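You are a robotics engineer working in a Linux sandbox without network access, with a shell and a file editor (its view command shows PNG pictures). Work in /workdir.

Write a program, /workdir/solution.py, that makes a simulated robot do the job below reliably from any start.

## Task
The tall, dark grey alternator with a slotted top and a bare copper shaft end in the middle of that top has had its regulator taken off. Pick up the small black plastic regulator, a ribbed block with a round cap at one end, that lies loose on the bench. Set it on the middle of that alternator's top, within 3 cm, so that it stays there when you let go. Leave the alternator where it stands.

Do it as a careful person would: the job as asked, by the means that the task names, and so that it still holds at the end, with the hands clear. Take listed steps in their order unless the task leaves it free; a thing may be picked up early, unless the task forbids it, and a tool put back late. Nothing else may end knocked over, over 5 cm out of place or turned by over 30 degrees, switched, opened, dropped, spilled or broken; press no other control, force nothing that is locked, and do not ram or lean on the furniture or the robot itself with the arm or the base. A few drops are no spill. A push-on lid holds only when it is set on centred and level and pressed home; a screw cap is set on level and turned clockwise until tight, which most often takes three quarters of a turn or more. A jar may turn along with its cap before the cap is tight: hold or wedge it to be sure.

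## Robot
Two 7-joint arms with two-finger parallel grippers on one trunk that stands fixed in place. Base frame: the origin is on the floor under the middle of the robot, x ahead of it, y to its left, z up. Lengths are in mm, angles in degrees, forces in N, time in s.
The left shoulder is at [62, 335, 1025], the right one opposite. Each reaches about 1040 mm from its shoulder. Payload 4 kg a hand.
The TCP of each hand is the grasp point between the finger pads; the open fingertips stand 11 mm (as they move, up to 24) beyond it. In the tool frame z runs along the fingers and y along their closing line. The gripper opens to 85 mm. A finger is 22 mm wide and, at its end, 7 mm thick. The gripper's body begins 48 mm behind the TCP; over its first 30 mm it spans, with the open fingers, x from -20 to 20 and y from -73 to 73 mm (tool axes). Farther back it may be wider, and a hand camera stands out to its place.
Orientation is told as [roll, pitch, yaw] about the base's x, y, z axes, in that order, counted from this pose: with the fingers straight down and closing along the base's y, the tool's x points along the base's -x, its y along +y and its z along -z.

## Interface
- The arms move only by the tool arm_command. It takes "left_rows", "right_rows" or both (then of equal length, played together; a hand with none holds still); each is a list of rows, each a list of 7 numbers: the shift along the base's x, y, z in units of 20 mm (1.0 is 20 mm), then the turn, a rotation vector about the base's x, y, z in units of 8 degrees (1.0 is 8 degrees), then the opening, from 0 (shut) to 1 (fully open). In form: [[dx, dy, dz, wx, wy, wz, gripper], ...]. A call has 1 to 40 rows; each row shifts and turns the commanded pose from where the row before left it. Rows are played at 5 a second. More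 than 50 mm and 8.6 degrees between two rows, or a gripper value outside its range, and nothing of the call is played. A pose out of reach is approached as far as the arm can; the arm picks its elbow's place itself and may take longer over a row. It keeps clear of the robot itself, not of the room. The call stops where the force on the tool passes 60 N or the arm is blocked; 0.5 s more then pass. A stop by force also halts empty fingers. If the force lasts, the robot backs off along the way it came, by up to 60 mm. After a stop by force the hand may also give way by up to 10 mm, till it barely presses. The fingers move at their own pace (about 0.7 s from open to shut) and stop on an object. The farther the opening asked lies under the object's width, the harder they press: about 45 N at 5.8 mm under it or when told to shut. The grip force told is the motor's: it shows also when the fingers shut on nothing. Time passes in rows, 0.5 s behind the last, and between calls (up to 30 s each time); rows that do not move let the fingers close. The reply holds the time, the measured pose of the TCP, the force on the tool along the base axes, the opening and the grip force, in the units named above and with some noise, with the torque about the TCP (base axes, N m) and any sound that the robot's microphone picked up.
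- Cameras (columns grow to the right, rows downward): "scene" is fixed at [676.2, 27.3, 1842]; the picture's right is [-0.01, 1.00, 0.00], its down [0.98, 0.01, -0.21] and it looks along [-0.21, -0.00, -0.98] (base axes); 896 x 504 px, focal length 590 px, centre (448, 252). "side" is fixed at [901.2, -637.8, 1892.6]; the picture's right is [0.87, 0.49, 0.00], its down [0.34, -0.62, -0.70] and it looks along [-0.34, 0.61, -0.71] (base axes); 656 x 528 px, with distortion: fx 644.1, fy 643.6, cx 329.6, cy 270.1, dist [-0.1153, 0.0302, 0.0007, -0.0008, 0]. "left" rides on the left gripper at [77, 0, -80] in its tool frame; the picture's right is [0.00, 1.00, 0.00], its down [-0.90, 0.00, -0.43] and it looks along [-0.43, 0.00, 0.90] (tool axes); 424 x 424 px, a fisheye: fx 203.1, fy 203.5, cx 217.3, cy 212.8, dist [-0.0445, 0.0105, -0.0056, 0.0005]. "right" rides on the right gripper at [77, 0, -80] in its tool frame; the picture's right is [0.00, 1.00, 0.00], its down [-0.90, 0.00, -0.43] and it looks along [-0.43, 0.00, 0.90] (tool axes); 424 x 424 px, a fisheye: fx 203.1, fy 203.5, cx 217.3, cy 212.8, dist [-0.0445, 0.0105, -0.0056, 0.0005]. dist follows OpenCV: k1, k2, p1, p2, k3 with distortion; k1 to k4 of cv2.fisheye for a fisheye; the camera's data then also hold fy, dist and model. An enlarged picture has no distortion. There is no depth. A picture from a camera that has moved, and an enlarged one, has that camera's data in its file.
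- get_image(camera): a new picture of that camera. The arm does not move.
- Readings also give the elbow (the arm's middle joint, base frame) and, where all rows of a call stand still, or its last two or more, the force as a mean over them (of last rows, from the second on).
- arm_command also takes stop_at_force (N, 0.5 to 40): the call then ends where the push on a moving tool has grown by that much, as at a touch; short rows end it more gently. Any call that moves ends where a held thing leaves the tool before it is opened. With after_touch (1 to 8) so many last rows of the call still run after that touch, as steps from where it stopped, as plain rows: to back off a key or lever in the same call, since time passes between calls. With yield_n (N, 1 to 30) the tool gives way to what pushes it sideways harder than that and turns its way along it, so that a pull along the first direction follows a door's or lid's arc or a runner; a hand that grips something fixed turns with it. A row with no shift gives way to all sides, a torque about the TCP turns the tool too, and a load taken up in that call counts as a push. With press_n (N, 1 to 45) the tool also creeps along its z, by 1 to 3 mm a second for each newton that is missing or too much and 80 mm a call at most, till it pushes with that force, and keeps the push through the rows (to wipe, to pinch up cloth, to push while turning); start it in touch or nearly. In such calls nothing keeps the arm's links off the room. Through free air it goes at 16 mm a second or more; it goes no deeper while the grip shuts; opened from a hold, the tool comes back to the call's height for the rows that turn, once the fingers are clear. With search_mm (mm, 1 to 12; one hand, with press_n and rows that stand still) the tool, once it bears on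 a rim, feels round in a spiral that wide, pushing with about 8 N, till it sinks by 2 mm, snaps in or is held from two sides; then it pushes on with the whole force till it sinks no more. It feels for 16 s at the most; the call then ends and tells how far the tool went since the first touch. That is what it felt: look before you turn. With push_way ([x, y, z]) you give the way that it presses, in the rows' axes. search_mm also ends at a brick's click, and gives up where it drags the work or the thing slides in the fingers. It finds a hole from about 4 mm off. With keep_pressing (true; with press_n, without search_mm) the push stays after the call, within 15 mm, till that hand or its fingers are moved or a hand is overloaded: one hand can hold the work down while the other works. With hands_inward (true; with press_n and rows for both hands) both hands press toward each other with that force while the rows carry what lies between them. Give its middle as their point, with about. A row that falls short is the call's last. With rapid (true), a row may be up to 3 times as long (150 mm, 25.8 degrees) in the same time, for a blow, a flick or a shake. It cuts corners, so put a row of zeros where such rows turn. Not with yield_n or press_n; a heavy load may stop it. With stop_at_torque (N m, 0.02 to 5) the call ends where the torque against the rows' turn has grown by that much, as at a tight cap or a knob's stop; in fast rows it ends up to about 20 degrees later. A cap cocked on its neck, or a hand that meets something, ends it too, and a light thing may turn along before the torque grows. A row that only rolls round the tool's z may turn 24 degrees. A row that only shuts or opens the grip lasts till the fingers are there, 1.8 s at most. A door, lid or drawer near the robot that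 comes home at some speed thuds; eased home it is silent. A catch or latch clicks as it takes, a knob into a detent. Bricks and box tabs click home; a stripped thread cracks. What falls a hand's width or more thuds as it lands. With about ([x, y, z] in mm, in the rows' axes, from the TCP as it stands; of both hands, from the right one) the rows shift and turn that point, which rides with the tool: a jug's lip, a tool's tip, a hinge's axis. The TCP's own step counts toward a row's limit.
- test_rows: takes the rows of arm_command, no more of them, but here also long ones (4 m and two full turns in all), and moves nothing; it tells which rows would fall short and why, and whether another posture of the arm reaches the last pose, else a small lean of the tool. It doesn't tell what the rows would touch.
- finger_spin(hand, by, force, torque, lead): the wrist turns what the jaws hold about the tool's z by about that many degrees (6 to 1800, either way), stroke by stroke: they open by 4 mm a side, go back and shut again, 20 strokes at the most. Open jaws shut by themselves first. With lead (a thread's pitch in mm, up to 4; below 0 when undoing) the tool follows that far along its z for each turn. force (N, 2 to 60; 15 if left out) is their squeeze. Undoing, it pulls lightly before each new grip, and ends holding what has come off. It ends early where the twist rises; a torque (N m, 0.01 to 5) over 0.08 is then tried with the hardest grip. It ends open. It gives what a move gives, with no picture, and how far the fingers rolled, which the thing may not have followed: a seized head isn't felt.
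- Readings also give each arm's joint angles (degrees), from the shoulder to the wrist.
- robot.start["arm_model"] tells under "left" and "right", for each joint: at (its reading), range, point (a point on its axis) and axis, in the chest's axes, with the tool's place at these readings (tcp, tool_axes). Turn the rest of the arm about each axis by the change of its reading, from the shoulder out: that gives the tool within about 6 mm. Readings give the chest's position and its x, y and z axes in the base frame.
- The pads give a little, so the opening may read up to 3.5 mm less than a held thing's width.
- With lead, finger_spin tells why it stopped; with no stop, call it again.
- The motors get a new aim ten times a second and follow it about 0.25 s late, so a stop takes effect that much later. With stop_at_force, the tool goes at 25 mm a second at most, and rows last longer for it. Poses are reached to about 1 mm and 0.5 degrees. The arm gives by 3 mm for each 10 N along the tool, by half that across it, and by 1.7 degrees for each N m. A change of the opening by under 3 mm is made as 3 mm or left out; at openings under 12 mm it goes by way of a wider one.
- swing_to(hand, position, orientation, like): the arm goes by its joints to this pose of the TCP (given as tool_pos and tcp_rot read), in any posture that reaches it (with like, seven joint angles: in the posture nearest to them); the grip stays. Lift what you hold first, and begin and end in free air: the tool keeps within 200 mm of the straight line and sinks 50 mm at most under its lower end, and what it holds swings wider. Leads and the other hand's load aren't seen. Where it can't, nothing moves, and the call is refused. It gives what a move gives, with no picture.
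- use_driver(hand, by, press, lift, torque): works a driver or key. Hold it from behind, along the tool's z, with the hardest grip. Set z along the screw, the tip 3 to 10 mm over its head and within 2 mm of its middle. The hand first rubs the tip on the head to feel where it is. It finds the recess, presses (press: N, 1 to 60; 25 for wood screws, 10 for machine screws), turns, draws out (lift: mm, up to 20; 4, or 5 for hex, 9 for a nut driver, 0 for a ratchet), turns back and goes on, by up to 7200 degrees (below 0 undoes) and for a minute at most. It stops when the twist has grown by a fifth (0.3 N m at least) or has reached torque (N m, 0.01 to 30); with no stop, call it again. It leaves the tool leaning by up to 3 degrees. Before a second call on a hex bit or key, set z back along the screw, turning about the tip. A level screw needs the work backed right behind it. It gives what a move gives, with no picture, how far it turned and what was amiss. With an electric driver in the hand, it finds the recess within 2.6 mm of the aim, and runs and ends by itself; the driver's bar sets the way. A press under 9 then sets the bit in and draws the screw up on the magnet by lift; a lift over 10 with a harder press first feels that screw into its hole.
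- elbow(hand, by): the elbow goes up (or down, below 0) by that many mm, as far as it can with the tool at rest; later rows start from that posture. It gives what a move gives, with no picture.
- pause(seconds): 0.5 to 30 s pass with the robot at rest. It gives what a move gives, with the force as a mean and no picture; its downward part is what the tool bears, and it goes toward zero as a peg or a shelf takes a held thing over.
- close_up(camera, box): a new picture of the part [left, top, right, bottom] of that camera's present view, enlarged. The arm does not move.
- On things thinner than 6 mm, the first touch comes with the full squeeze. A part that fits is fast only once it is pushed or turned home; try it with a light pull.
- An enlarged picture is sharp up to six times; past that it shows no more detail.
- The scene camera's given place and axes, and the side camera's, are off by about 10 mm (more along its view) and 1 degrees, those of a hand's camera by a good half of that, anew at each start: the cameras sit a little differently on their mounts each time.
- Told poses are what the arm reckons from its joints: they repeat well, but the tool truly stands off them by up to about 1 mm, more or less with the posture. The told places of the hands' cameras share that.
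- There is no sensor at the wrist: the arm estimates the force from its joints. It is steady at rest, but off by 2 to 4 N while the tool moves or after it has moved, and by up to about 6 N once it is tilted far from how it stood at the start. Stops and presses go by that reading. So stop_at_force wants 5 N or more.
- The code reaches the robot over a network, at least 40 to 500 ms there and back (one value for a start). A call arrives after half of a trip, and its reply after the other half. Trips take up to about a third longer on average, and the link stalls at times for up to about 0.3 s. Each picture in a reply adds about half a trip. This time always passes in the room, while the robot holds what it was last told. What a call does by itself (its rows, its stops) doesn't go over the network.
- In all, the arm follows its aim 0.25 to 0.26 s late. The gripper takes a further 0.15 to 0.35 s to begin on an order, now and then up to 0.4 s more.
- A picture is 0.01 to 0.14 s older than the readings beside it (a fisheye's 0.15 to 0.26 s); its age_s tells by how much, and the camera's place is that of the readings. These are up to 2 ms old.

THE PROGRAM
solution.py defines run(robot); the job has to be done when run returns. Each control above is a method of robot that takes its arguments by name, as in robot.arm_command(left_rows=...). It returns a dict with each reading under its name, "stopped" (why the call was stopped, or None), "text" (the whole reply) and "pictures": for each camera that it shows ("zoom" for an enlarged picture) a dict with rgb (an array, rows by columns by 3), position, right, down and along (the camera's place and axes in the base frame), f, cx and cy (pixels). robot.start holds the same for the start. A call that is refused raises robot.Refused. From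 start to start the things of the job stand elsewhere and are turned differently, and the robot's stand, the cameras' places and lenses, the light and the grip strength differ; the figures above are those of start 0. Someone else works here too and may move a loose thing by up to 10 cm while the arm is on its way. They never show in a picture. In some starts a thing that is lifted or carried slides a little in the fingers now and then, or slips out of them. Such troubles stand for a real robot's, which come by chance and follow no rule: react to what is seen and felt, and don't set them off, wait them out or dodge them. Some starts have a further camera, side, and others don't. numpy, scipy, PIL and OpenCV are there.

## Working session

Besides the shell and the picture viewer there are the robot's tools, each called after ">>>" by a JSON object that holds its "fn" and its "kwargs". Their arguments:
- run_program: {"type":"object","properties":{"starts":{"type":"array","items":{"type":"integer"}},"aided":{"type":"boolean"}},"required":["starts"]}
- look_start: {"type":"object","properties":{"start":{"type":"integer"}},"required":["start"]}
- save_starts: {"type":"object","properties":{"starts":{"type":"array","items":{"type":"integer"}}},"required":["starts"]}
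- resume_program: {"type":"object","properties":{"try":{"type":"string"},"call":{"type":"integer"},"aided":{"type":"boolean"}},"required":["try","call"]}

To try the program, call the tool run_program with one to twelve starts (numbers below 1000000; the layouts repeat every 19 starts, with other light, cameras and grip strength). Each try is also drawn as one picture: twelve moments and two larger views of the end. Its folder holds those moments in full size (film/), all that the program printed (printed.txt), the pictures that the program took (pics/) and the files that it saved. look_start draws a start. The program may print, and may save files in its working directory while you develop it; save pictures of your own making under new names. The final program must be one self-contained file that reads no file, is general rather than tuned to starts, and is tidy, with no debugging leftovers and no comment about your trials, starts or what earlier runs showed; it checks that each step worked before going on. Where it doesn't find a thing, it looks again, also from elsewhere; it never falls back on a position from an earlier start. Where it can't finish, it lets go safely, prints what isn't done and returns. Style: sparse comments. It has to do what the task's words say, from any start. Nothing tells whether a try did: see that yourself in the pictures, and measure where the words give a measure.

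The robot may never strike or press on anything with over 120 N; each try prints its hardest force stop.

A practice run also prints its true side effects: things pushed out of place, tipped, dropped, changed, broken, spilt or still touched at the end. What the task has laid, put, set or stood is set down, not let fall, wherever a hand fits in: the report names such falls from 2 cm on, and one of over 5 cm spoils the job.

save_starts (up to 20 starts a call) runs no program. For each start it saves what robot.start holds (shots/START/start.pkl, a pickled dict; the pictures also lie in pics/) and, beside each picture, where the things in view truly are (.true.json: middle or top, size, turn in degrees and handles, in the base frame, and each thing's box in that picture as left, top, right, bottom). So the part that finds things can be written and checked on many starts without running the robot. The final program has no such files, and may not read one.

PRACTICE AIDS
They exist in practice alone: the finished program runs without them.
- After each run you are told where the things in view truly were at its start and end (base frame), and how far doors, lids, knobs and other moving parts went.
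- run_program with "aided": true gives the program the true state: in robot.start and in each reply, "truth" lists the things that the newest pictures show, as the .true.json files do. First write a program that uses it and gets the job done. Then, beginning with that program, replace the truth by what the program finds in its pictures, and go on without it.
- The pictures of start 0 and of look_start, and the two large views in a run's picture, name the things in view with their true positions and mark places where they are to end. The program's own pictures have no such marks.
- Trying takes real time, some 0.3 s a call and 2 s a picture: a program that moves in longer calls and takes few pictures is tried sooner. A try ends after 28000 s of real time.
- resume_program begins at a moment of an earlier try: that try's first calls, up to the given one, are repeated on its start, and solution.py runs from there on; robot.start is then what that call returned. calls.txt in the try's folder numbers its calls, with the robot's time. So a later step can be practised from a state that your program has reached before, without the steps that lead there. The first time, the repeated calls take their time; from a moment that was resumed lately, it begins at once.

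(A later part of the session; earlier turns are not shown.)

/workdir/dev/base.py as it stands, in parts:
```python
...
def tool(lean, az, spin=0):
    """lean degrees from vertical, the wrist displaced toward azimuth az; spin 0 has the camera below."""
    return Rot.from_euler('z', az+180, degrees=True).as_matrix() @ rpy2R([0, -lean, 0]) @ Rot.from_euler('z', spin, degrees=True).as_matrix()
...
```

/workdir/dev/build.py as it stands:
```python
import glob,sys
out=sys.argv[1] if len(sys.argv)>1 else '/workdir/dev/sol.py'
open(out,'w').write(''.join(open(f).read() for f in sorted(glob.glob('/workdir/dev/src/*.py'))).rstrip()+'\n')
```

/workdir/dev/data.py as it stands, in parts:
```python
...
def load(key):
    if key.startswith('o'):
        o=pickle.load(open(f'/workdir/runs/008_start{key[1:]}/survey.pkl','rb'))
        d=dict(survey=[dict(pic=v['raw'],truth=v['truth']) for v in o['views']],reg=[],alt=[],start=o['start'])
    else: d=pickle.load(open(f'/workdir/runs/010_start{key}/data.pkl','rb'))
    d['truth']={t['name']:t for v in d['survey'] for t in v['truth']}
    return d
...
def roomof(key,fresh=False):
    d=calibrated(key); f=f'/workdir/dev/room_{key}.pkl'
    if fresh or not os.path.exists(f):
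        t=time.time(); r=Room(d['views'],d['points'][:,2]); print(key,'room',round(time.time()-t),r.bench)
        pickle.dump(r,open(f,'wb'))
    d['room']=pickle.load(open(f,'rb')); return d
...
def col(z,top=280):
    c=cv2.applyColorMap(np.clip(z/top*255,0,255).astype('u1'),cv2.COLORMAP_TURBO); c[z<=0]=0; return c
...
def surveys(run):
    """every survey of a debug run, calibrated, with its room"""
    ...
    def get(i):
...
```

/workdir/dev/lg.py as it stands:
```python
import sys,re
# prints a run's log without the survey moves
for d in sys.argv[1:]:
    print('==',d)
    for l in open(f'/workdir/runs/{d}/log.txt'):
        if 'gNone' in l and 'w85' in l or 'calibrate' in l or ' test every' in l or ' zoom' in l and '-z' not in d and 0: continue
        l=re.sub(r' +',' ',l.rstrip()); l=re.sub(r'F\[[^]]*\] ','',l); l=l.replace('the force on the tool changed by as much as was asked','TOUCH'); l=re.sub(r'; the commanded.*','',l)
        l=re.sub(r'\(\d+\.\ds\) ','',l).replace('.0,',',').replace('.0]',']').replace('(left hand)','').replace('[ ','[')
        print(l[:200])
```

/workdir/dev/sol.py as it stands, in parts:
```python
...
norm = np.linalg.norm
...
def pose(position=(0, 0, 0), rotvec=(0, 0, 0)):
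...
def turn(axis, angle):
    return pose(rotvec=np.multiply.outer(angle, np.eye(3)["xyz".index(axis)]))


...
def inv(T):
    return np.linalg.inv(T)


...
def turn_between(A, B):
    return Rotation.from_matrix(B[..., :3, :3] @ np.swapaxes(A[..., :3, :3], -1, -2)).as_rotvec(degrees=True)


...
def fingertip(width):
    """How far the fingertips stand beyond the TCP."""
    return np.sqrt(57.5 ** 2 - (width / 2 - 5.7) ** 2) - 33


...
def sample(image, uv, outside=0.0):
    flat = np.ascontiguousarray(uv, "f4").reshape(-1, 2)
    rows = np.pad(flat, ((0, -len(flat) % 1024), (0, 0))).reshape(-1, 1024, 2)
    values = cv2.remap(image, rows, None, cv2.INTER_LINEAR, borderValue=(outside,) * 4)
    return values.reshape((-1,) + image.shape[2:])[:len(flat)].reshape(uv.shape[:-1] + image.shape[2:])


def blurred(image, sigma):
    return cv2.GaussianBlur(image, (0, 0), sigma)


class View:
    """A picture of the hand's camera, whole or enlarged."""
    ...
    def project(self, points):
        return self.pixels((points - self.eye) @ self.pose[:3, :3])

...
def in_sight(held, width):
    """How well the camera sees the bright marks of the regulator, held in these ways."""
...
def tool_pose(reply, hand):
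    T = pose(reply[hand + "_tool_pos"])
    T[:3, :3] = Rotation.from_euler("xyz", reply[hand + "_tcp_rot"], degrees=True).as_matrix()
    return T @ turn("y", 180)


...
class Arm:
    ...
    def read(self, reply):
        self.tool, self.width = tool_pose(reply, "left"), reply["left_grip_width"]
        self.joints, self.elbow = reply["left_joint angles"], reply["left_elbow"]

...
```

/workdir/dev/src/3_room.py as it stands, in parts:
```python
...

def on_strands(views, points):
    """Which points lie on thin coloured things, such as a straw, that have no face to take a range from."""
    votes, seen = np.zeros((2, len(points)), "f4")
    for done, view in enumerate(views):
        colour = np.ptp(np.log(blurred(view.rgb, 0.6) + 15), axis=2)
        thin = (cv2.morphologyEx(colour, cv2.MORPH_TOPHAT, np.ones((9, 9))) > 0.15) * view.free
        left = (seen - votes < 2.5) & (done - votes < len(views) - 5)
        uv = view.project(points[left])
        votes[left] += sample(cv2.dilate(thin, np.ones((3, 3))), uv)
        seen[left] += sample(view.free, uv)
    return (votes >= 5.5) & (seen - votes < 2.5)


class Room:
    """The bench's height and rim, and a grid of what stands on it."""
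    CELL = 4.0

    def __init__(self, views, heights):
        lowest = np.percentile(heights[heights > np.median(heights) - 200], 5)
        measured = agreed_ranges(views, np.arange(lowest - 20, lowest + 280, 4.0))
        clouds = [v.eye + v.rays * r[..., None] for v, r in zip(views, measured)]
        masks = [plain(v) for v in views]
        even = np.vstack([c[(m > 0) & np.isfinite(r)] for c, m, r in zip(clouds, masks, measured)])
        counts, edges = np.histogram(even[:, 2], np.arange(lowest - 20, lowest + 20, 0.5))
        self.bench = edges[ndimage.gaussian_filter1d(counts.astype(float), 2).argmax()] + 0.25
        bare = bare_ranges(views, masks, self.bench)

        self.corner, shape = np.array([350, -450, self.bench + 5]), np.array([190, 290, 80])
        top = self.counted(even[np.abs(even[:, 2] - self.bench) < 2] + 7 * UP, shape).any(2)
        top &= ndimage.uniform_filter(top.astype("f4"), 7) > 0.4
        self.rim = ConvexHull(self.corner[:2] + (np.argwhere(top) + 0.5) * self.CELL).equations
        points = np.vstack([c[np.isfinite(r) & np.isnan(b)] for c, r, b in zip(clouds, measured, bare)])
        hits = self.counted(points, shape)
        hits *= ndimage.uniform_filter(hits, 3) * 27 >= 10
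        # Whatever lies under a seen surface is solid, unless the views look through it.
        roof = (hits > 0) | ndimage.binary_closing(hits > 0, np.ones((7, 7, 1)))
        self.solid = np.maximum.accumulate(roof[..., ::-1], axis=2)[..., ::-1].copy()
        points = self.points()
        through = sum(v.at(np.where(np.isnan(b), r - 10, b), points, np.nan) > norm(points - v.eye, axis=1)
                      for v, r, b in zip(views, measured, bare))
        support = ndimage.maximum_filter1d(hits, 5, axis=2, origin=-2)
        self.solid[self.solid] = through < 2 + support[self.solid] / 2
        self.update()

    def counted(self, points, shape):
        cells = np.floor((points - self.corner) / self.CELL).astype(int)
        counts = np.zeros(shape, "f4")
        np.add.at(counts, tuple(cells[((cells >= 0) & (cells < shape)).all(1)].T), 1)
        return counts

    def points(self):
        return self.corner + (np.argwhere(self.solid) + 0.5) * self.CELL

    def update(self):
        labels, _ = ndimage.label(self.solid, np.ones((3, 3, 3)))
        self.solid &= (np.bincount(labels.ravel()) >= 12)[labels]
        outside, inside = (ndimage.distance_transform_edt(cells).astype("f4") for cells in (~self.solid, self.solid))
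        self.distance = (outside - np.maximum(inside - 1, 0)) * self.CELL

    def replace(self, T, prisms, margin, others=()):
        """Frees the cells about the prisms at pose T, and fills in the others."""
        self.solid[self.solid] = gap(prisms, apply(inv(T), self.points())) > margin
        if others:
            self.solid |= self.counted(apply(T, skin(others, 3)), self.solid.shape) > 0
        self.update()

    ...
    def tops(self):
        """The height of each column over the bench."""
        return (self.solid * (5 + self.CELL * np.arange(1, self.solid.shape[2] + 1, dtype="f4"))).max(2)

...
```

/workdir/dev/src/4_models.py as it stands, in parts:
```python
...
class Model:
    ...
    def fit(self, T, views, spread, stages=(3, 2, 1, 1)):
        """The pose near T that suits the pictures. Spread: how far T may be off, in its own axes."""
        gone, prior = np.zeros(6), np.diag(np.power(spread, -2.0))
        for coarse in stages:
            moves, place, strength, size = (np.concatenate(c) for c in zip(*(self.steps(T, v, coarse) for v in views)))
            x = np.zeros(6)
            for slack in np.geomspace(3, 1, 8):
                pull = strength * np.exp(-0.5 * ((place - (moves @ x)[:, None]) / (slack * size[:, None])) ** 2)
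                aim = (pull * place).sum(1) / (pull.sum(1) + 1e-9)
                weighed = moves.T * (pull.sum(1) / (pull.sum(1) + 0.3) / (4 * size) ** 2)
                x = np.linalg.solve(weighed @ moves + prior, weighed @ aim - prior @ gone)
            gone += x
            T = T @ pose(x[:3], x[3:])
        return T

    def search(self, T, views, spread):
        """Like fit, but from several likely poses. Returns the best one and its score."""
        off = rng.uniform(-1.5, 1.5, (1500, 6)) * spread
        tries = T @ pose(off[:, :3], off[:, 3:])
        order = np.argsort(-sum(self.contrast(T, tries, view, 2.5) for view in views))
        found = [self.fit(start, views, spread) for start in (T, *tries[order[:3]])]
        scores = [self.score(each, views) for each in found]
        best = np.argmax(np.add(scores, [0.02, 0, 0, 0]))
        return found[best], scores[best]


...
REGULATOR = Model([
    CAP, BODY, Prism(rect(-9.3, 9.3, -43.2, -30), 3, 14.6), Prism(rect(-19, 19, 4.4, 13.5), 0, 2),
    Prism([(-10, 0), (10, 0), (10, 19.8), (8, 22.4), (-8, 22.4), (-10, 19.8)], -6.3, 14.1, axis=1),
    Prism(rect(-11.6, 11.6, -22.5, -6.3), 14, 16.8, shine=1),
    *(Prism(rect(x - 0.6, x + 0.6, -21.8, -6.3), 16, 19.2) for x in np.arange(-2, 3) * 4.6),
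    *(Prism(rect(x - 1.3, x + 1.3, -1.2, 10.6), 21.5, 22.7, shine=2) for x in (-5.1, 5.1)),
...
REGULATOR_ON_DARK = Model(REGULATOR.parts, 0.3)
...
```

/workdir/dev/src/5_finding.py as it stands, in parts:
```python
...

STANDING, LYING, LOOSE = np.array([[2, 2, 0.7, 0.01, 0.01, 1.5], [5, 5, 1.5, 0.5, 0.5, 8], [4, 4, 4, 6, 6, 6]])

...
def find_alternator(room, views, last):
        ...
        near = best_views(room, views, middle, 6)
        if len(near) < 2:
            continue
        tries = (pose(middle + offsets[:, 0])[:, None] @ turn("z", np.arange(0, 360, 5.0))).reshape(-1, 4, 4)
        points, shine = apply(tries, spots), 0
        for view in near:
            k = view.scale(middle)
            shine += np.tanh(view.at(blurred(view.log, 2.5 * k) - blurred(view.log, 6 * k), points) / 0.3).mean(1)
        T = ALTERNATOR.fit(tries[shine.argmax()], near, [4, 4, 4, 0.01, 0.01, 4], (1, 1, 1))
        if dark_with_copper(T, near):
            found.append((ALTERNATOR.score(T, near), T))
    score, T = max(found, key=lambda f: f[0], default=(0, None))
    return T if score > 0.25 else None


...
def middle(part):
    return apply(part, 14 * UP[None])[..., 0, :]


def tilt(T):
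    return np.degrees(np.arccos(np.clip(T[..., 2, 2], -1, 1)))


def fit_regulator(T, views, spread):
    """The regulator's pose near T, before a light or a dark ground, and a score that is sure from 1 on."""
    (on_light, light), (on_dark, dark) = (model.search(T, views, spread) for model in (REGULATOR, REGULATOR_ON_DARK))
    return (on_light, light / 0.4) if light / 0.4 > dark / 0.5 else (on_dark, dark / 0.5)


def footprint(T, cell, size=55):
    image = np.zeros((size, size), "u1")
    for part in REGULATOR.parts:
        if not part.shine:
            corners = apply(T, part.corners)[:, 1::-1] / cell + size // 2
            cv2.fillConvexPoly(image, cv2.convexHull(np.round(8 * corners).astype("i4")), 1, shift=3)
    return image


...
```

View /workdir/pics/a.png

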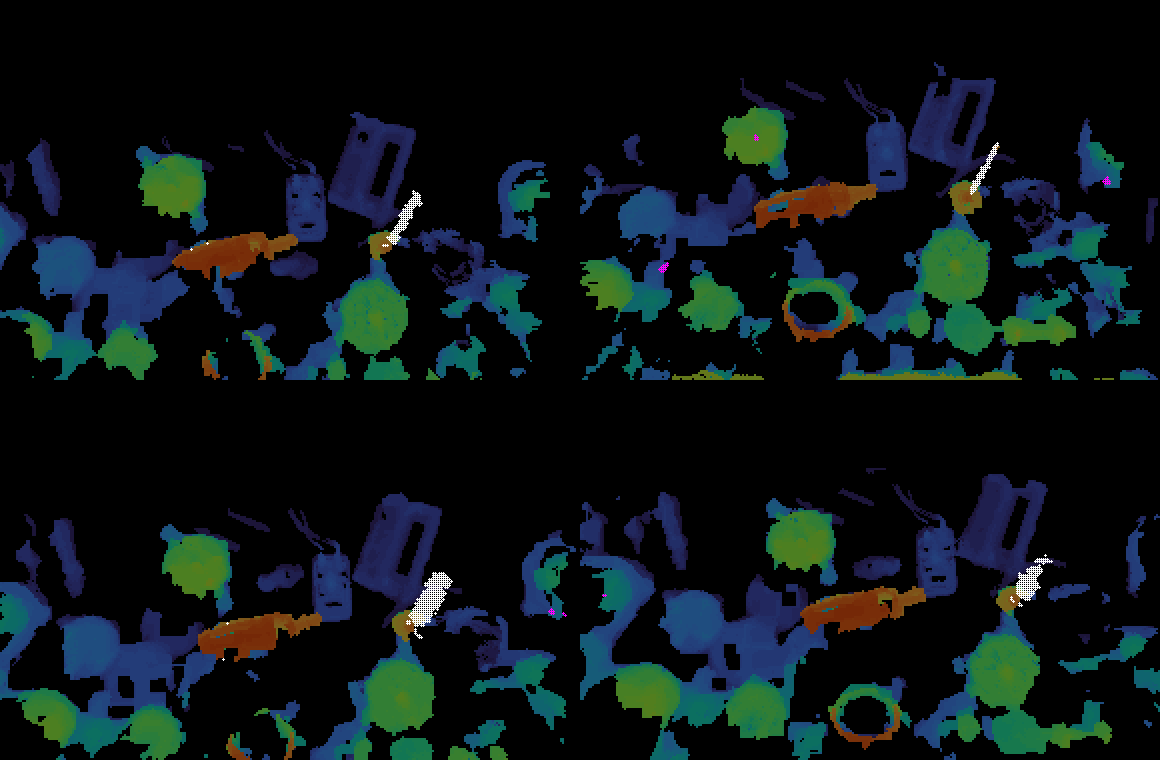

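```bash
cd /workdir; python3 - <<'EOF'
import re
p='dev/src/3_room.py'; s=open(p).read()
a=s.index('def on_strands'); b=s.index('class Room')
s=s[:a]+'''def strand_votes(views, points):
    """How many views show each point on a thin coloured thing, such as a straw, where nearly all do."""
    votes, seen = np.zeros((2, len(points)), "f4")
    for done, view in enumerate(views):
        colour = np.ptp(np.log(blurred(view.rgb, 0.6) + 15), axis=2)
        ridge = cv2.morphologyEx(colour, cv2.MORPH_TOPHAT, np.ones((5, 5)))
        thin = np.clip(ridge / 0.15, 0, 1) * (ridge > 0.5 * cv2.dilate(ridge, np.ones((5, 5)))) * view.free
        left = (seen - votes < 2.5) & (done - votes < len(views) - 4)
        uv = view.project(points[left])
        votes[left] += sample(cv2.dilate(thin, np.ones((2, 2))), uv + 0.5)
        seen[left] += sample(view.free, uv)
    return np.where((votes > 4.5) & (seen - votes < 2.5), votes, 0)


'''+s[b:]
s=s.replace('''        self.solid[self.solid] = through < 2 + support[self.solid] / 2
        self.update()
''','''        self.solid[self.solid] = through < 2 + support[self.solid] / 2
        self.add_strands(views)
        self.update()

    def add_strands(self, views):
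        air, votes = ~self.solid, np.zeros(self.solid.shape, "f4")
        air[..., :25] = air[140:] = False
        votes[air] = strand_votes(views, self.points(air).astype("f4"))
        self.solid |= votes > np.maximum(ndimage.maximum_filter(votes, 7) - 1, 0)
''')
s=s.replace('''    def points(self):
        return self.corner + (np.argwhere(self.solid) + 0.5) * self.CELL''','''    def points(self, cells):
        return self.corner + (np.argwhere(cells) + 0.5) * self.CELL''').replace('self.points()','self.points(self.solid)')
open(p,'w').write(s)
EOF
cat > /tmp/t9.py <<'EOF'
import sys; sys.path.insert(0,'/workdir/dev')
from plantest import *
ims=[]
for s in (surveys('017_start14')[0](0),surveys('013_start8')[0](1),surveys('018_start5')[0](0),roomof('0')):
    r=s['room']; t=time.time(); old=r.solid.copy(); r.add_strands(s['views']); r.update()
    pts=r.points(r.solid&~old); print(len(pts),time.time()-t)
    im=cv2.resize(col(r.tops()),None,fx=2,fy=2,interpolation=0)//2
    for p in pts: cv2.circle(im,(int((p[1]-r.corner[1])/2),int((p[0]-r.corner[0])/2)),1,(255,255,255) if p[2]>1060 else (255,0,255),-1)
    ims.append(im)
cv2.imwrite('pics/a.png',np.vstack([np.hstack(ims[:2]),np.hstack(ims[2:])]))
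EOF
python3 /tmp/t9.py
```

```text
72 4.321075439453125
43 3.940559148788452
135 3.9203412532806396
119 3.4835777282714844
```

View /workdir/pics/a.png

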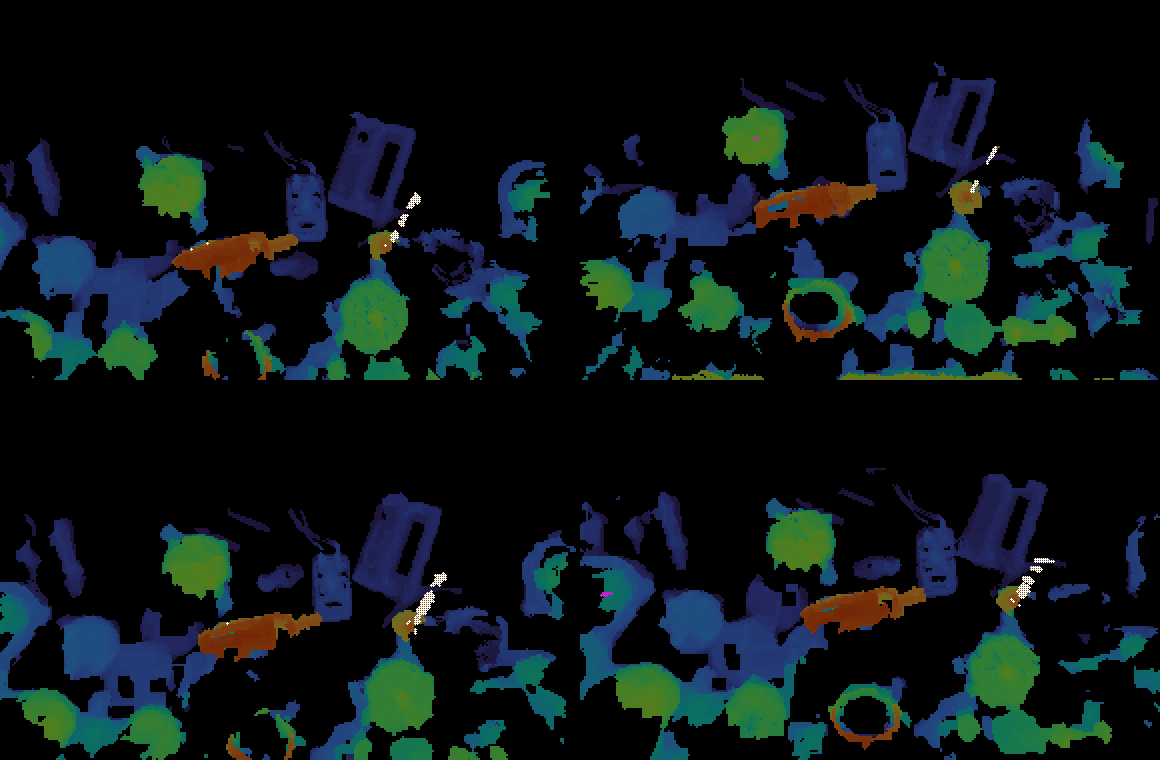

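```bash
cd /workdir; python3 - <<'EOF'
p='dev/src/3_room.py'; s=open(p).read()
s=s.replace('def strand_votes(','def on_strands(').replace('"""How many views show each point on a thin coloured thing, such as a straw, where nearly all do."""','"""Which points lie on thin coloured things, such as a straw, that have no face to take a range from."""')
s=s.replace('return np.where((votes > 4.5) & (seen - votes < 2.5), votes, 0)','return (votes > 5) & (seen - votes < 2.5)')
a=s.index('        air, votes = ~self.solid'); b=s.index('    def counted')
s=s[:a]+'''        air = ~self.solid
        air[..., :25] = air[140:] = False
        self.solid[air] = on_strands(views, self.points(air).astype("f4"))

'''+s[b:]
open(p,'w').write(s)
EOF
python3 /tmp/t9.py; python3 dev/lg.py 018_start18 | cut -c1-170 | head -120
```

```text
196 4.474317789077759
150 4.305346250534058
493 3.821265459060669
335 3.931666851043701
== 018_start18
 find_alternator bench 880.4 [625.7 -58.6 1024.3] rpy [-0. -0. 12.1] true [625, -58, 956]
 likely_places [765.5 128.4 886.9]/167 [478.1 530.4 890.2]/167 [477.6 439.7 891.5]/167 [581.8 -295.9 889.8]/168
 route 52 poses left 28.3
#38 75.6s 15rows g15 [643.3 161.8 1226.3] lean 21 az 179 flip q567 [-10, 94, -33] w85.2 | reg [766, 129, 894] yaw 89.0 tilt 0
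#39 79.3s 15rows g15 [654.4 145.8 1228.9] lean 23 az 181 flip q567 [-4, 93, 22] w85.2 | reg [766, 129, 894] yaw 89.0 tilt 0
#40 82.9s 15rows g15 [662.3 132.3 1231.4] lean 24 az 180 low q567 [2, 93, 78] w85.2 | reg [766, 129, 894] yaw 89.0 tilt 0
#41 85.0s 7rows g15 [669.7 126.8 1233.2] lean 25 az 181 low q567 [5, 95, 101] w85.2 | reg [766, 129, 894] yaw 89.0 tilt 0
#43 zoom | reg [766, 129, 894] yaw 89.0 tilt 0
 route 22 poses left 7.9
#44 91.5s 15rows g15 [654. 209.8 1219.6] lean 30 az 174 low q567 [4, 73, 139] w85.2 | reg [766, 129, 894] yaw 89.0 tilt 0
#45 94.7s 7rows g15 [637.7 272.6 1211.8] lean 33 az 172 low q567 [0, 64, 163] w85.2 | reg [766, 129, 894] yaw 89.0 tilt 0
#47 zoom | reg [766, 129, 894] yaw 89.0 tilt 0
 identify 2 views score 0.82 [765.8 128.7 893.7] tilt 1 true [[766, 129, 894], 89, 0]
 picks 6
 w29 [728.4 128.1 911.9] lean 43 az 183 low roll 104 slack 6.0
 w29 [728.6 128. 910.8] lean 43 az 183 low roll 101 slack 5.7
 w29 [730. 127.9 912.9] lean 45 az 183 low roll 91 slack 5.9
 route 33 poses left 11.6
#49 104.4s 6rows gNone [638.1 272.5 1212.2] lean 33 az 172 low q567 [0, 64, 162] w51.1 | reg [766, 129, 894] yaw 89.0 tilt 0
#50 110.8s 15rows g15 [647. 191.1 1106.5] lean 36 az 181 low q567 [17, 44, 147] w51.1 | reg [766, 129, 894] yaw 89.0 tilt 0
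#51 117.1s 15rows g15 [682.8 137.5 980. ] lean 42 az 184 low q567 [39, 23, 126] w51.1 | reg [766, 129, 894] yaw 89.0 tilt 0
#52 119.0s 3rows g15 [691. 125. 951.9] lean 43 az 183 low q567 [42, 18, 121] w51.1 | reg [766, 129, 894] yaw 89.0 tilt 0
#54 zoom | reg [766, 129, 894] yaw 89.0 tilt 0
 fit_regulator #54 score 2.00 err [1.1 0.6 0.2] tilt 1/0 yaw 88/89.0
#55 123.7s 4rows g10 [729.8 129.4 912.6] lean 43 az 184 low q567 [43, 15, 120] w51.1 | reg [766, 129, 894] yaw 89.0 tilt 0
#57 zoom | reg [766, 129, 894] yaw 89.0 tilt 0
 fit_regulator #57 score 1.97 err [2.9 0.5 -0.3] tilt 1/0 yaw 88/89.0
#58 127.7s 6rows gNone [729.8 128.9 914.4] lean 43 az 183 low q567 [43, 14, 120] w29.5 | reg [767, 129, 895] yaw 87.0 tilt 3
#59 128.9s 1rows g15 [729.9 129.9 927.6] lean 43 az 184 low q567 [40, 16, 124] w29.3 | reg [766, 130, 909] yaw 87.0 tilt 4
#60 129.8s 1rows g15 [729.2 128.7 928.9] lean 43 az 183 low q567 [40, 16, 124] w29.3 | reg [766, 129, 910] yaw 87.0 tilt 4
 seat [588.4 -47.5 1059. ] lean 43 az 168 low
 route 30 poses left 7.5
#61 138.9s 15rows g15 [594.6 102.9 1044.2] lean 43 az 183 low q567 [42, 32, 119] w29.3 | reg [631, 103, 1025] yaw 87.0 tilt 4
#62 146.6s 15rows g15 [588.3 -48.2 1086.9] lean 43 az 168 low q567 [34, 39, 136] w29.3 | reg [624, -58, 1068] yaw 71.0 tilt 5
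#64 zoom | reg [624, -58, 1068] yaw 71.0 tilt 5
 fit_regulator #64 score 1.84 err [5.5 -1.9 -0.5] tilt 6/5 yaw 70/71.0
#66 zoom | reg [624, -58, 1068] yaw 71.0 tilt 5
 search alt score 0.38 [625.1 -57.7 1024. ] rpy [-0. -0. 11.7]
 seat [585.8 -46. 1059.2] lean 39 az 166 low
#67 153.1s 2rows g8 [586.2 -46. 1070.8] lean 39 az 166 low q567 [28, 40, 135] w29.3 | reg [620, -55, 1050] yaw 75.0 tilt 2
#68 155.8s 10rows g5 [586.3 -45.8 1057.3] lean 40 az 166 low q567 [29, 37, 133] w29.3 | reg [621, -55, 1037] yaw 74.0 tilt 0 stopped in row 10 : TOUCH
#70 zoom | reg [621, -55, 1037] yaw 74.0 tilt 0
 fit_regulator #70 score 1.14 err [-0.1 0.4 -4.4] tilt 5/0 yaw 83/74.0
 fit_regulator #70 score 1.37 err [-3.5 2. -10.8] tilt 16/0 yaw 76/74.0
#72 zoom | reg [621, -55, 1037] yaw 74.0 tilt 0
 search alt score 0.26 [626.6 -57.9 1023.2] rpy [-0. 0. 11.1]
 balanced False
#73 162.8s 2rows g15 [585.8 -45.6 1087. ] lean 39 az 166 low q567 [27, 42, 136] w29.3 | reg [620, -55, 1067] yaw 74.0 tilt 0
 seat [589.3 -49.8 1057.9] lean 56 az 168 low
 route 27 poses left 12.1
#74 167.9s 15rows g15 [591.4 -54.4 1109.1] lean 49 az 170 low q567 [42, 37, 118] w29.3 | reg [629, -62, 1095] yaw 78.0 tilt 9
#75 171.5s 12rows g15 [589.6 -49.8 1085.5] lean 56 az 168 low q567 [61, 26, 94] w29.3 | reg [629, -58, 1076] yaw 78.0 tilt 16
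#77 zoom | reg [629, -58, 1076] yaw 78.0 tilt 16
 fit_regulator #77 score 1.61 err [-0.4 5. -2.2] tilt 10/16 yaw 87/78.0
 fit_regulator #77 score 1.93 err [6.6 0.6 -0.7] tilt 15/16 yaw 80/78.0
#79 zoom | reg [629, -58, 1076] yaw 78.0 tilt 16
 search alt score 0.42 [627.5 -58.4 1022.1] rpy [-0. -0. 10.5]
 seat [585.9 -60.4 1057.1] lean 42 az 184 low
 route 16 poses left 12.2
#80 181.3s 15rows g15 [585.7 -59.3 1087.9] lean 43 az 182 low q567 [37, 53, 115] w29.3 | reg [623, -59, 1070] yaw 89.0 tilt 4
#81 182.2s 1rows g15 [585.2 -60.3 1084.8] lean 41 az 184 low q567 [35, 55, 116] w29.3 | reg [622, -60, 1066] yaw 89.0 tilt 3
#83 zoom | reg [622, -60, 1066] yaw 89.0 tilt 3
 fit_regulator #83 score 1.33 err [7.1 0.4 -2.4] tilt 4/3 yaw 89/89.0
#85 zoom | reg [622, -60, 1066] yaw 89.0 tilt 3
 search alt score 0.43 [626.6 -57.7 1022.8] rpy [-0. -0. 11.4]
 seat [584.6 -53.3 1058.9] lean 40 az 175 low
#86 188.8s 1rows g8 [585.2 -52.9 1072. ] lean 40 az 175 low q567 [31, 46, 120] w28.8 | reg [621, -56, 1050] yaw 85.0 tilt 3
#87 191.5s 11rows g5 [584.6 -53.5 1059.2] lean 40 az 175 low q567 [32, 45, 119] w28.8 | reg [620, -57, 1038] yaw 85.0 tilt 3 stopped in row 10 : TOUCH
#89 zoom | reg [620, -57, 1038] yaw 85.0 tilt 3
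 fit_regulator #89 score 0.73 err [2.9 -0.3 -1. ] tilt 1/3 yaw 84/85.0
 fit_regulator #89 score 1.15 err [-8.2 2.1 -9.8] tilt 17/3 yaw 88/85.0
 fit_regulator #89 score 1.37 err [-11.1 1.6 -16.5] tilt 33/3 yaw 90/85.0
#91 zoom | reg [620, -57, 1038] yaw 85.0 tilt 3
 search alt score 0.42 [626.3 -57.9 1022.9] rpy [-0. -0. 11.2]
 balanced False
#92 198.5s 2rows g15 [584.7 -53.1 1086.6] lean 40 az 175 low q567 [30, 49, 122] w28.8 | reg [620, -56, 1065] yaw 85.0 tilt 3
 seat [587.5 -62.7 1055.5] lean 72 az 186 low
 route 34 poses left 3.7
#93 204.2s 15rows g15 [578.2 -68.2 1120.2] lean 52 az 186 low q567 [47, 55, 105] w28.8 | reg [618, -67, 1105] yaw 89.0 tilt 9
#94 207.9s 15rows g15 [586.2 -65.8 1107.6] lean 69 az 187 low q567 [71, 49, 75] w28.8 | reg [628, -64, 1105] yaw 92.0 tilt 25
#95 210.7s 4rows g15 [588.1 -62.5 1083.7] lean 71 az 186 low q567 [77, 47, 66] w28.8 | reg [630, -61, 1083] yaw 91.0 tilt 27
#97 zoom | reg [630, -61, 1082] yaw 91.0 tilt 27
 fit_regulator #97 score 1.02 err [1.7 6.3 -14.1] tilt 13/27 yaw 90/91.0
 fit_regulator #97 score 2.32 err [6.4 2.6 0.1] tilt 22/27 yaw 92/91.0
#99 zoom | reg [630, -61, 1082] yaw 91.0 tilt 27
 search alt score 0.30 [625.8 -57.4 1022.7] rpy [-0. -0. 12.]
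 seat [582.5 -57.7 1055.9] lean 49 az 183 low
 route 22 poses left 12.9
#100 220.4s 15rows g15 [583.7 -57.7 1092.6] lean 55 az 186 low q567 [54, 49, 98] w28.8 | reg [624, -57, 1080] yaw 88.0 tilt 12
#101 222.8s 7rows g15 [582.2 -57.6 1084.6] lean 49 az 183 low q567 [46, 48, 108] w28.8 | reg [621, -59, 1067] yaw 85.0 tilt 7
#103 zoom | reg [621, -58, 1067] yaw 85.0 tilt 7
 fit_regulator #103 score 2.23 err [1.7 -0. 0.6] tilt 6/7 yaw 85/85.0
#105 zoom | reg [621, -58, 1067] yaw 85.0 tilt 7
 search alt score 0.42 [626. -58. 1022.8] rpy [-0. -0. 11.9]
 seat [587.9 -52.3 1055.1] lean 46 az 174 low
#106 229.6s 2rows g8 [588.5 -51.8 1066.8] lean 46 az 174 low q567 [42, 39, 111] w28.8 | reg [626, -57, 1048] yaw 81.0 tilt 1
#107 232.0s 10rows g5 [587.6 -53.2 1056. ] lean 46 az 174 low q567 [44, 37, 109] w28.8 | reg [625, -58, 1037] yaw 81.0 tilt 1 stopped in row 9 : TOUCH
#109 zoom | reg [625, -58, 1037] yaw 81.0 tilt 1
 fit_regulator #109 score 1.39 err [-9.3 2.3 -1.4] tilt 9/1 yaw 85/81.0
#111 zoom | reg [625, -58, 1037] yaw 81.0 tilt 1
 search alt score 0.35 [626.5 -58.5 1022.7] rpy [-0. -0. 11.1]
 balanced False
#112 240.1s 2rows g15 [588.2 -52.8 1082.5] lean 46 az 174 low q567 [42, 41, 113] w28.8 | reg [625, -58, 1063] yaw 81.0 tilt 1
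 seat [601.4 -62.1 1058.7] lean 41 az 190 low
>> Not yet: the regulator did not come to rest on the shaft.
#113 241.8s 5rows gNone [588.1 -52.7 1082. ] lean 46 az 174 low q567 [42, 41, 113] w28.8 | reg [625, -58, 1063] yaw 81.0 tilt 1
 route 25 poses left 6.0
#114 247.2s 15rows g15 [610.8 -41.7 1164.3] lean 36 az 175 low q567 [24, 66, 140] w28.8 | reg [644, -47, 1139] yaw 80.0 tilt 10
#115 250.4s 10rows g15 [623.7 -38.1 1225.9] lean 28 az 171 low q567 [17, 94, 153] w28.8 | reg [652, -46, 1195] yaw 76.0 tilt 20
#116 251.4s 1rows gNone [623.4 -17.4 1225.6] lean 28 az 169 low q567 [16, 89, 154] w28.8 | reg [652, -25, 1195] yaw 75.0 tilt 20
#119 254.1s 3rows gNone [607.5 89.4 1215.2] lean 33 az 185 low q567 [22, 75, 140] w28.8 | reg [640, 90, 1187] yaw 90.0 tilt 15
#122 256.7s 3rows gNone [619.3 179.5 1221.8] lean 20 az 180 low q567 [7, 91, 162] w28.3 | reg [643, 175, 1186] yaw 83.0 tilt 31
#125 259.5s 4rows gNone [636.8 291.6 1213.2] lean 33 az 172 low q567 [-3, 64, 166] w28.3 | reg [668, 287, 1184] yaw 91.0 tilt 22
#128 263.3s 8rows gNone [668.6 146.5 1233.9] lean 25 az 180 low q567 [4, 91, 103] w28.3 | reg [695, 151, 1200] yaw 136.0 tilt 44
#131 266.1s 4rows gNone [646. 53. 1211.7] lean 25 az 160 flip q567 [-3, 87, 76] w28.3 | reg [669, 55, 1175] yaw 163.0 tilt 60
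#134 270.4s 11rows gNone [579.2 229.5 1229.4] lean 12 az 180 flip q567 [-7, 102, 33] w28.1 | reg [587, 241, 1186] yaw -136.0 tilt 63
#137 274.6s 7rows gNone [629.9 -7.6 1213.4] lean 32 az 150 flip q567 [-11, 72, 5] w28.1 | reg [650, -9, 1170] yaw -121.0 tilt 86
#140 277.9s 3rows gNone [664.8 89.3 1211.4] lean 30 az 160 flip q567 [-12, 75, 4] w28.1 | reg [679, 93, 1165] yaw -113.0 tilt 80
#143 280.7s 4rows gNone [683.4 180.6 1212.4] lean 30 az 180 flip q567 [-7, 76, -10] w28.1 | reg [694, 189, 1165] yaw -94.0 tilt 77Exception ignored on flushing sys.stdout:
BrokenPipeError: [Errno 32] Broken pipe
```

```bash
cd /workdir; cat dev/inhand.py; python3 dev/inhand.py 015_start5 2>&1 | cut -c1-150 | head -60
```

```text
import sys; sys.path.insert(0,'/workdir/dev')
from data import *
for run in sys.argv[1:]:
    d=pickle.load(open(f'/workdir/runs/{run}/data.pkl','rb')); print('==',run); last=None
    for n,(name,k,r) in enumerate(d['calls']):
        t=[t for t in r.get('truth',[]) if t['name']=='spare regulator']
        if name=='arm_command' and t and 20<r['left_grip_width']<46 and r['left_grasp_force']>8:
            t=t[0]; T=tool_pose(r,'left'); p=apply(inv(T),np.array([t['centre']]))[0]
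            yaw=(t['yaw']-np.degrees(np.arctan2(T[1,1],T[0,1]))+90)%180-90
            key=np.r_[p,yaw/1.5,t['tilt']/2]
            if last is None or np.abs(key-last).max()>1.8:
                print(f"#{n+1} {r['clock']}s z {T[2,3]:.0f} lean {np.degrees(np.arccos(-T[2,2])):.0f} in {p.round()} relyaw {yaw:.0f} tilt {t['tilt']} w {r['left_grip_width']} f {r['left_grasp_force']}"); last=key
== 015_start5
#47 104.2s z 911 lean 33 in [-31.  -2.  -0.] relyaw -4 tilt 0 w 28.9 f 43.6
#48 105.6s z 926 lean 33 in [-32.  -3.  -1.] relyaw -7 tilt 0 w 28.9 f 43.7
#49 119.4s z 1082 lean 33 in [-33.  -5.  -2.] relyaw -12 tilt 1 w 27.9 f 43.8
#53 135.8s z 1207 lean 28 in [-32.  -6.  -1.] relyaw -7 tilt 55 w 27.9 f 43.6
#54 138.9s z 1226 lean 28 in [-32.  -7.  -1.] relyaw -6 tilt 60 w 27.9 f 43.8
#61 147.7s z 1221 lean 20 in [-33.  -8.   1.] relyaw -11 tilt 48 w 27.9 f 43.9
#64 151.1s z 1214 lean 33 in [-33.  -8.   1.] relyaw -8 tilt 60 w 27.9 f 43.8
#67 155.9s z 1233 lean 25 in [-32.  -8.   1.] relyaw -12 tilt 45 w 27.9 f 43.7
#70 159.3s z 1213 lean 25 in [-33.  -8.   3.] relyaw -16 tilt 31 w 27.9 f 43.4
#73 163.9s z 1230 lean 12 in [-33.  -8.   3.] relyaw -16 tilt 17 w 27.9 f 44.2
#76 168.6s z 1211 lean 32 in [-34.  -7.   3.] relyaw -16 tilt 8 w 27.9 f 44.2
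#88 183.5s z 1221 lean 20 in [-35.  -8.   3.] relyaw -17 tilt 27 w 27.9 f 43.8
#91 229.2s z 1089 lean 34 in [-37.  -7.  12.] relyaw -16 tilt 26 w 27.9 f 43.8
#96 250.0s z 932 lean 33 in [-35.  -8.  10.] relyaw -16 tilt 20 w 27.9 f 43.4
#97 251.2s z 924 lean 33 in [-34.  -8.   5.] relyaw -16 tilt 13 w 27.9 f 43.7
#98 253.3s z 913 lean 33 in [-31.  -8.   1.] relyaw -17 tilt 2 w 27.9 f 44.1
```

```bash
cd /workdir; python3 - <<'EOF'
p='dev/src/4_models.py'; s=open(p).read()
s=s.replace('''        """The pose near T that suits the pictures. Spread: how far T may be off, in its own axes."""
        gone, prior = np.zeros(6), np.diag(np.power(spread, -2.0))''','''        """The pose near T that suits the pictures. Spread: six ways in which T may be off, in its own axes."""
        gone, prior = np.zeros(6), inv(spread.T @ spread)''')
s=s.replace('rng.uniform(-1.5, 1.5, (1500, 6)) * spread','rng.uniform(-1.5, 1.5, (1500, 6)) @ spread')
open(p,'w').write(s)

p='dev/src/5_finding.py'; s=open(p).read()
s=s.replace('STANDING, LYING, LOOSE = np.array([[2, 2, 0.7, 0.01, 0.01, 1.5], [5, 5, 1.5, 0.5, 0.5, 8], [4, 4, 4, 6, 6, 6]])',
 'STANDING, LYING, LOOSE = map(np.diag, [[2, 2, 0.7, 0.01, 0.01, 1.5], [5, 5, 1.5, 0.5, 0.5, 8], [4, 4, 4, 6, 6, 6]])')
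s=s.replace('near, [4, 4, 4, 0.01, 0.01, 4], (1, 1, 1))','near, np.diag([4, 4, 4, 0.01, 0.01, 4]), (1, 1, 1))')
s=s.replace('''def footprint(''','''def fit_held(held, view):
    """The regulator's pose in the fingers, where it may have swung about their pads, or None."""
    pads = pose([0, 0, fingertip(view.width) - 8])
    point, axes = (inv(held) @ pads)[:3, 3], held[:3, :3]
    swung = np.block([[axes, np.zeros((3, 3))], [np.radians(np.cross(point, axes)), axes]])
    spread = np.diag([2, 1, 2, 3, 7, 3]) @ swung
    found = []
    for angle in (0, -20, 20, -40, 40):
        T, score = fit_regulator(view.tool @ pads @ turn("y", angle) @ inv(pads) @ held, [view], spread)
        found.append((score - norm(turn_between(view.tool @ held, T)) / 60, inv(view.tool) @ T))
    score, held = max(found, key=lambda f: f[0])
    return held if score > 0.9 else None


def footprint(''')
open(p,'w').write(s)
EOF
cat > /tmp/t10.py <<'EOF'
import sys; sys.path.insert(0,'/workdir/dev')
from data import *
# every in-hand zoom of a run, refitted in sequence
for run in sys.argv[1:]:
    d=pickle.load(open(f'/workdir/runs/{run}/data.pkl','rb')); print('==',run); held=None; last=None
    for n,isreg,T0,(T,sc),w,off in d['looks']:
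        if not isreg: continue
        name,k,r=d['calls'][n-1]; v=View(r['pictures']['zoom'],w,None,off)
        t=[t for t in r.get('truth',[]) if t['name']=='spare regulator']
        if not t: continue
        t=t[0]; pre=d['calls'][n-2][2]
        if pre['left_grasp_force']<8 or pre['left_grip_width']>46:
            held=None; last=T; continue
        if held is None:
            g=[c[2] for c in d['calls'][:n] if c[0]=='arm_command' and 'left_rows' in c[1]]
            i=max(j for j,c in enumerate(g) if c['left_grasp_force']<8)+1
            held=inv(tool_pose(g[i],'left'))@last
        t0=time.time(); h=fit_held(held,v)
        if h is None: print(n,'none'); continue
        held=h; P=v.tool@held
        print(n,f"old err {(middle(T)-t['centre']).round(1)} new err {(middle(P)-t['centre']).round(1)} tilt {tilt(P):.0f}/{t['tilt']} yaw {np.degrees(np.arctan2(P[1,0],P[0,0])):.0f}/{t['yaw']} sight {in_sight(held[None],w)[0]:.2f} scores {REGULATOR.score(P,[v]):.2f} {REGULATOR_ON_DARK.score(P,[v]):.2f} {time.time()-t0:.1f}s")
EOF
python3 /tmp/t10.py 018_start18 018_start2 018_start12 018_start13 018_start15
```

```text
== 018_start18
64 old err [ 5.5 -1.9 -0.5] new err [ 6.2 -1.4 -0.1] tilt 6/5 yaw 71/71.0 sight 0.28 scores 0.71 0.00 3.0s
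70 none
77 old err [ 6.6  0.6 -0.7] new err [ 7.6  0.5 -2.1] tilt 12/16 yaw 80/78.0 sight 0.30 scores 0.77 0.00 2.9s
83 old err [ 7.1  0.4 -2.4] new err [ 5.9  2.2 -3.5] tilt 2/3 yaw 92/89.0 sight 0.30 scores 0.45 0.00 3.0s
89 old err [-11.1   1.6 -16.5] new err [ -1.2  -1.5 -18.9] tilt 29/3 yaw 86/85.0 sight 0.30 scores 0.65 0.00 3.0s
97 old err [6.4 2.6 0.1] new err [9.4 1.1 1.3] tilt 25/27 yaw 92/91.0 sight 0.30 scores 0.88 0.14 2.6s
103 old err [ 1.7 -0.   0.6] new err [ 8.8 -0.3 -0.4] tilt 7/7 yaw 86/85.0 sight 0.30 scores 0.85 0.00 2.2s
109 none
155 old err [ 4.3 14.1 12.2] new err [ 8.5 -3.4  1.5] tilt 16/14 yaw -3/-18.0 sight 0.30 scores 0.92 0.03 2.2s
165 old err [-18.5   0.6  11.7] new err [2.5 6.5 4.6] tilt 7/8 yaw 89/75.0 sight 0.30 scores 0.73 0.36 3.0s
171 old err [-14.    4.8   2.7] new err [3.2 7.6 0.9] tilt 8/7 yaw 86/71.0 sight 0.30 scores 0.57 0.34 2.9s
179 old err [-11.5  -0.8  -0.1] new err [2.8 5.8 2. ] tilt 13/12 yaw 90/78.0 sight 0.30 scores 0.88 0.00 2.9s
229 old err [-0.2  1.   2.2] new err [6.9 7.3 2.9] tilt 6/7 yaw 84/70.0 sight 0.30 scores 0.79 0.00 2.9s
234 old err [0.8 0.6 2.3] new err [1.8 9.  1.7] tilt 1/2 yaw 105/89.0 sight 0.30 scores 0.74 0.00 2.5s
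240 old err [1.3 0.4 2.1] new err [1.2 7.  3.4] tilt 2/4 yaw 103/89.0 sight 0.30 scores 0.50 0.00 2.4s
290 old err [ 2.1 -1.1  4. ] new err [3.1 6.  1.5] tilt 14/14 yaw 66/53.0 sight 0.30 scores 0.69 0.35 2.5s
297 old err [2.4 0.3 1.9] new err [-1.8  7.  -2.5] tilt 11/7 yaw 106/91.0 sight 0.30 scores 0.63 0.14 2.4s
302 old err [ 2.6  2.3 -0.7] new err [ 4.1  7.9 -0.9] tilt 5/4 yaw 87/71.0 sight 0.30 scores 0.65 0.10 3.0s
308 old err [-10.6   0.4 -19.4] new err [ 5.1  7.2 -0. ] tilt 7/5 yaw 75/59.0 sight 0.30 scores 0.52 0.20 2.7s
315 old err [ 2.9  3.7 -0.4] new err [ 2.8  9.4 -0.1] tilt 25/29 yaw 99/86.0 sight 0.30 scores 0.83 0.14 2.6s
321 old err [1.4 0.2 0.3] new err [8.1 7.7 0.3] tilt 5/5 yaw 84/67.0 sight 0.30 scores 0.76 0.18 2.8s
327 old err [-18.2  -0.3 -17.1] new err [ 3.3  7.  -1.4] tilt 1/1 yaw 82/67.0 sight 0.30 scores 0.42 0.23 3.2s
== 018_start2
64 old err [-1.7 -0.4 -1.3] new err [-1.8 -0.4 -1.2] tilt 1/0 yaw -138/-140.0 sight 0.50 scores 0.73 0.88 3.1s
70 old err [-1.3 -0.5 -0.5] new err [-1.3 -0.4 -0.4] tilt 0/1 yaw -140/-140.0 sight 0.50 scores 0.82 0.91 2.8s
== 018_start12
63 old err [-1.2  0.6 -0.2] new err [-1.2  0.6 -0.3] tilt 1/0 yaw 46/46.0 sight 1.00 scores 0.66 0.69 3.1s
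69 old err [-1.2  0.  -0. ] new err [-1.2  0.  -0.3] tilt 1/1 yaw 46/46.0 sight 1.00 scores 0.65 0.69 3.0s
== 018_start13
63 old err [-0.7  2.3 -1. ] new err [-0.5  2.2 -0.2] tilt 3/0 yaw -152/-152.0 sight 0.42 scores 0.53 0.81 2.4s
69 old err [-0.3  2.3  0.2] new err [-0.2  2.2  0.6] tilt 1/2 yaw -147/-147.0 sight 0.42 scores 0.60 0.81 2.7s
== 018_start15
62 old err [0.8 0.2 0.2] new err [ 1.1  0.2 -0.1] tilt 1/1 yaw -90/-90.0 sight 0.85 scores 0.48 0.78 3.5s
68 old err [0.3 0.4 0. ] new err [0.5 0.2 0. ] tilt 2/2 yaw -90/-89.0 sight 0.77 scores 0.52 0.71 2.8s
```

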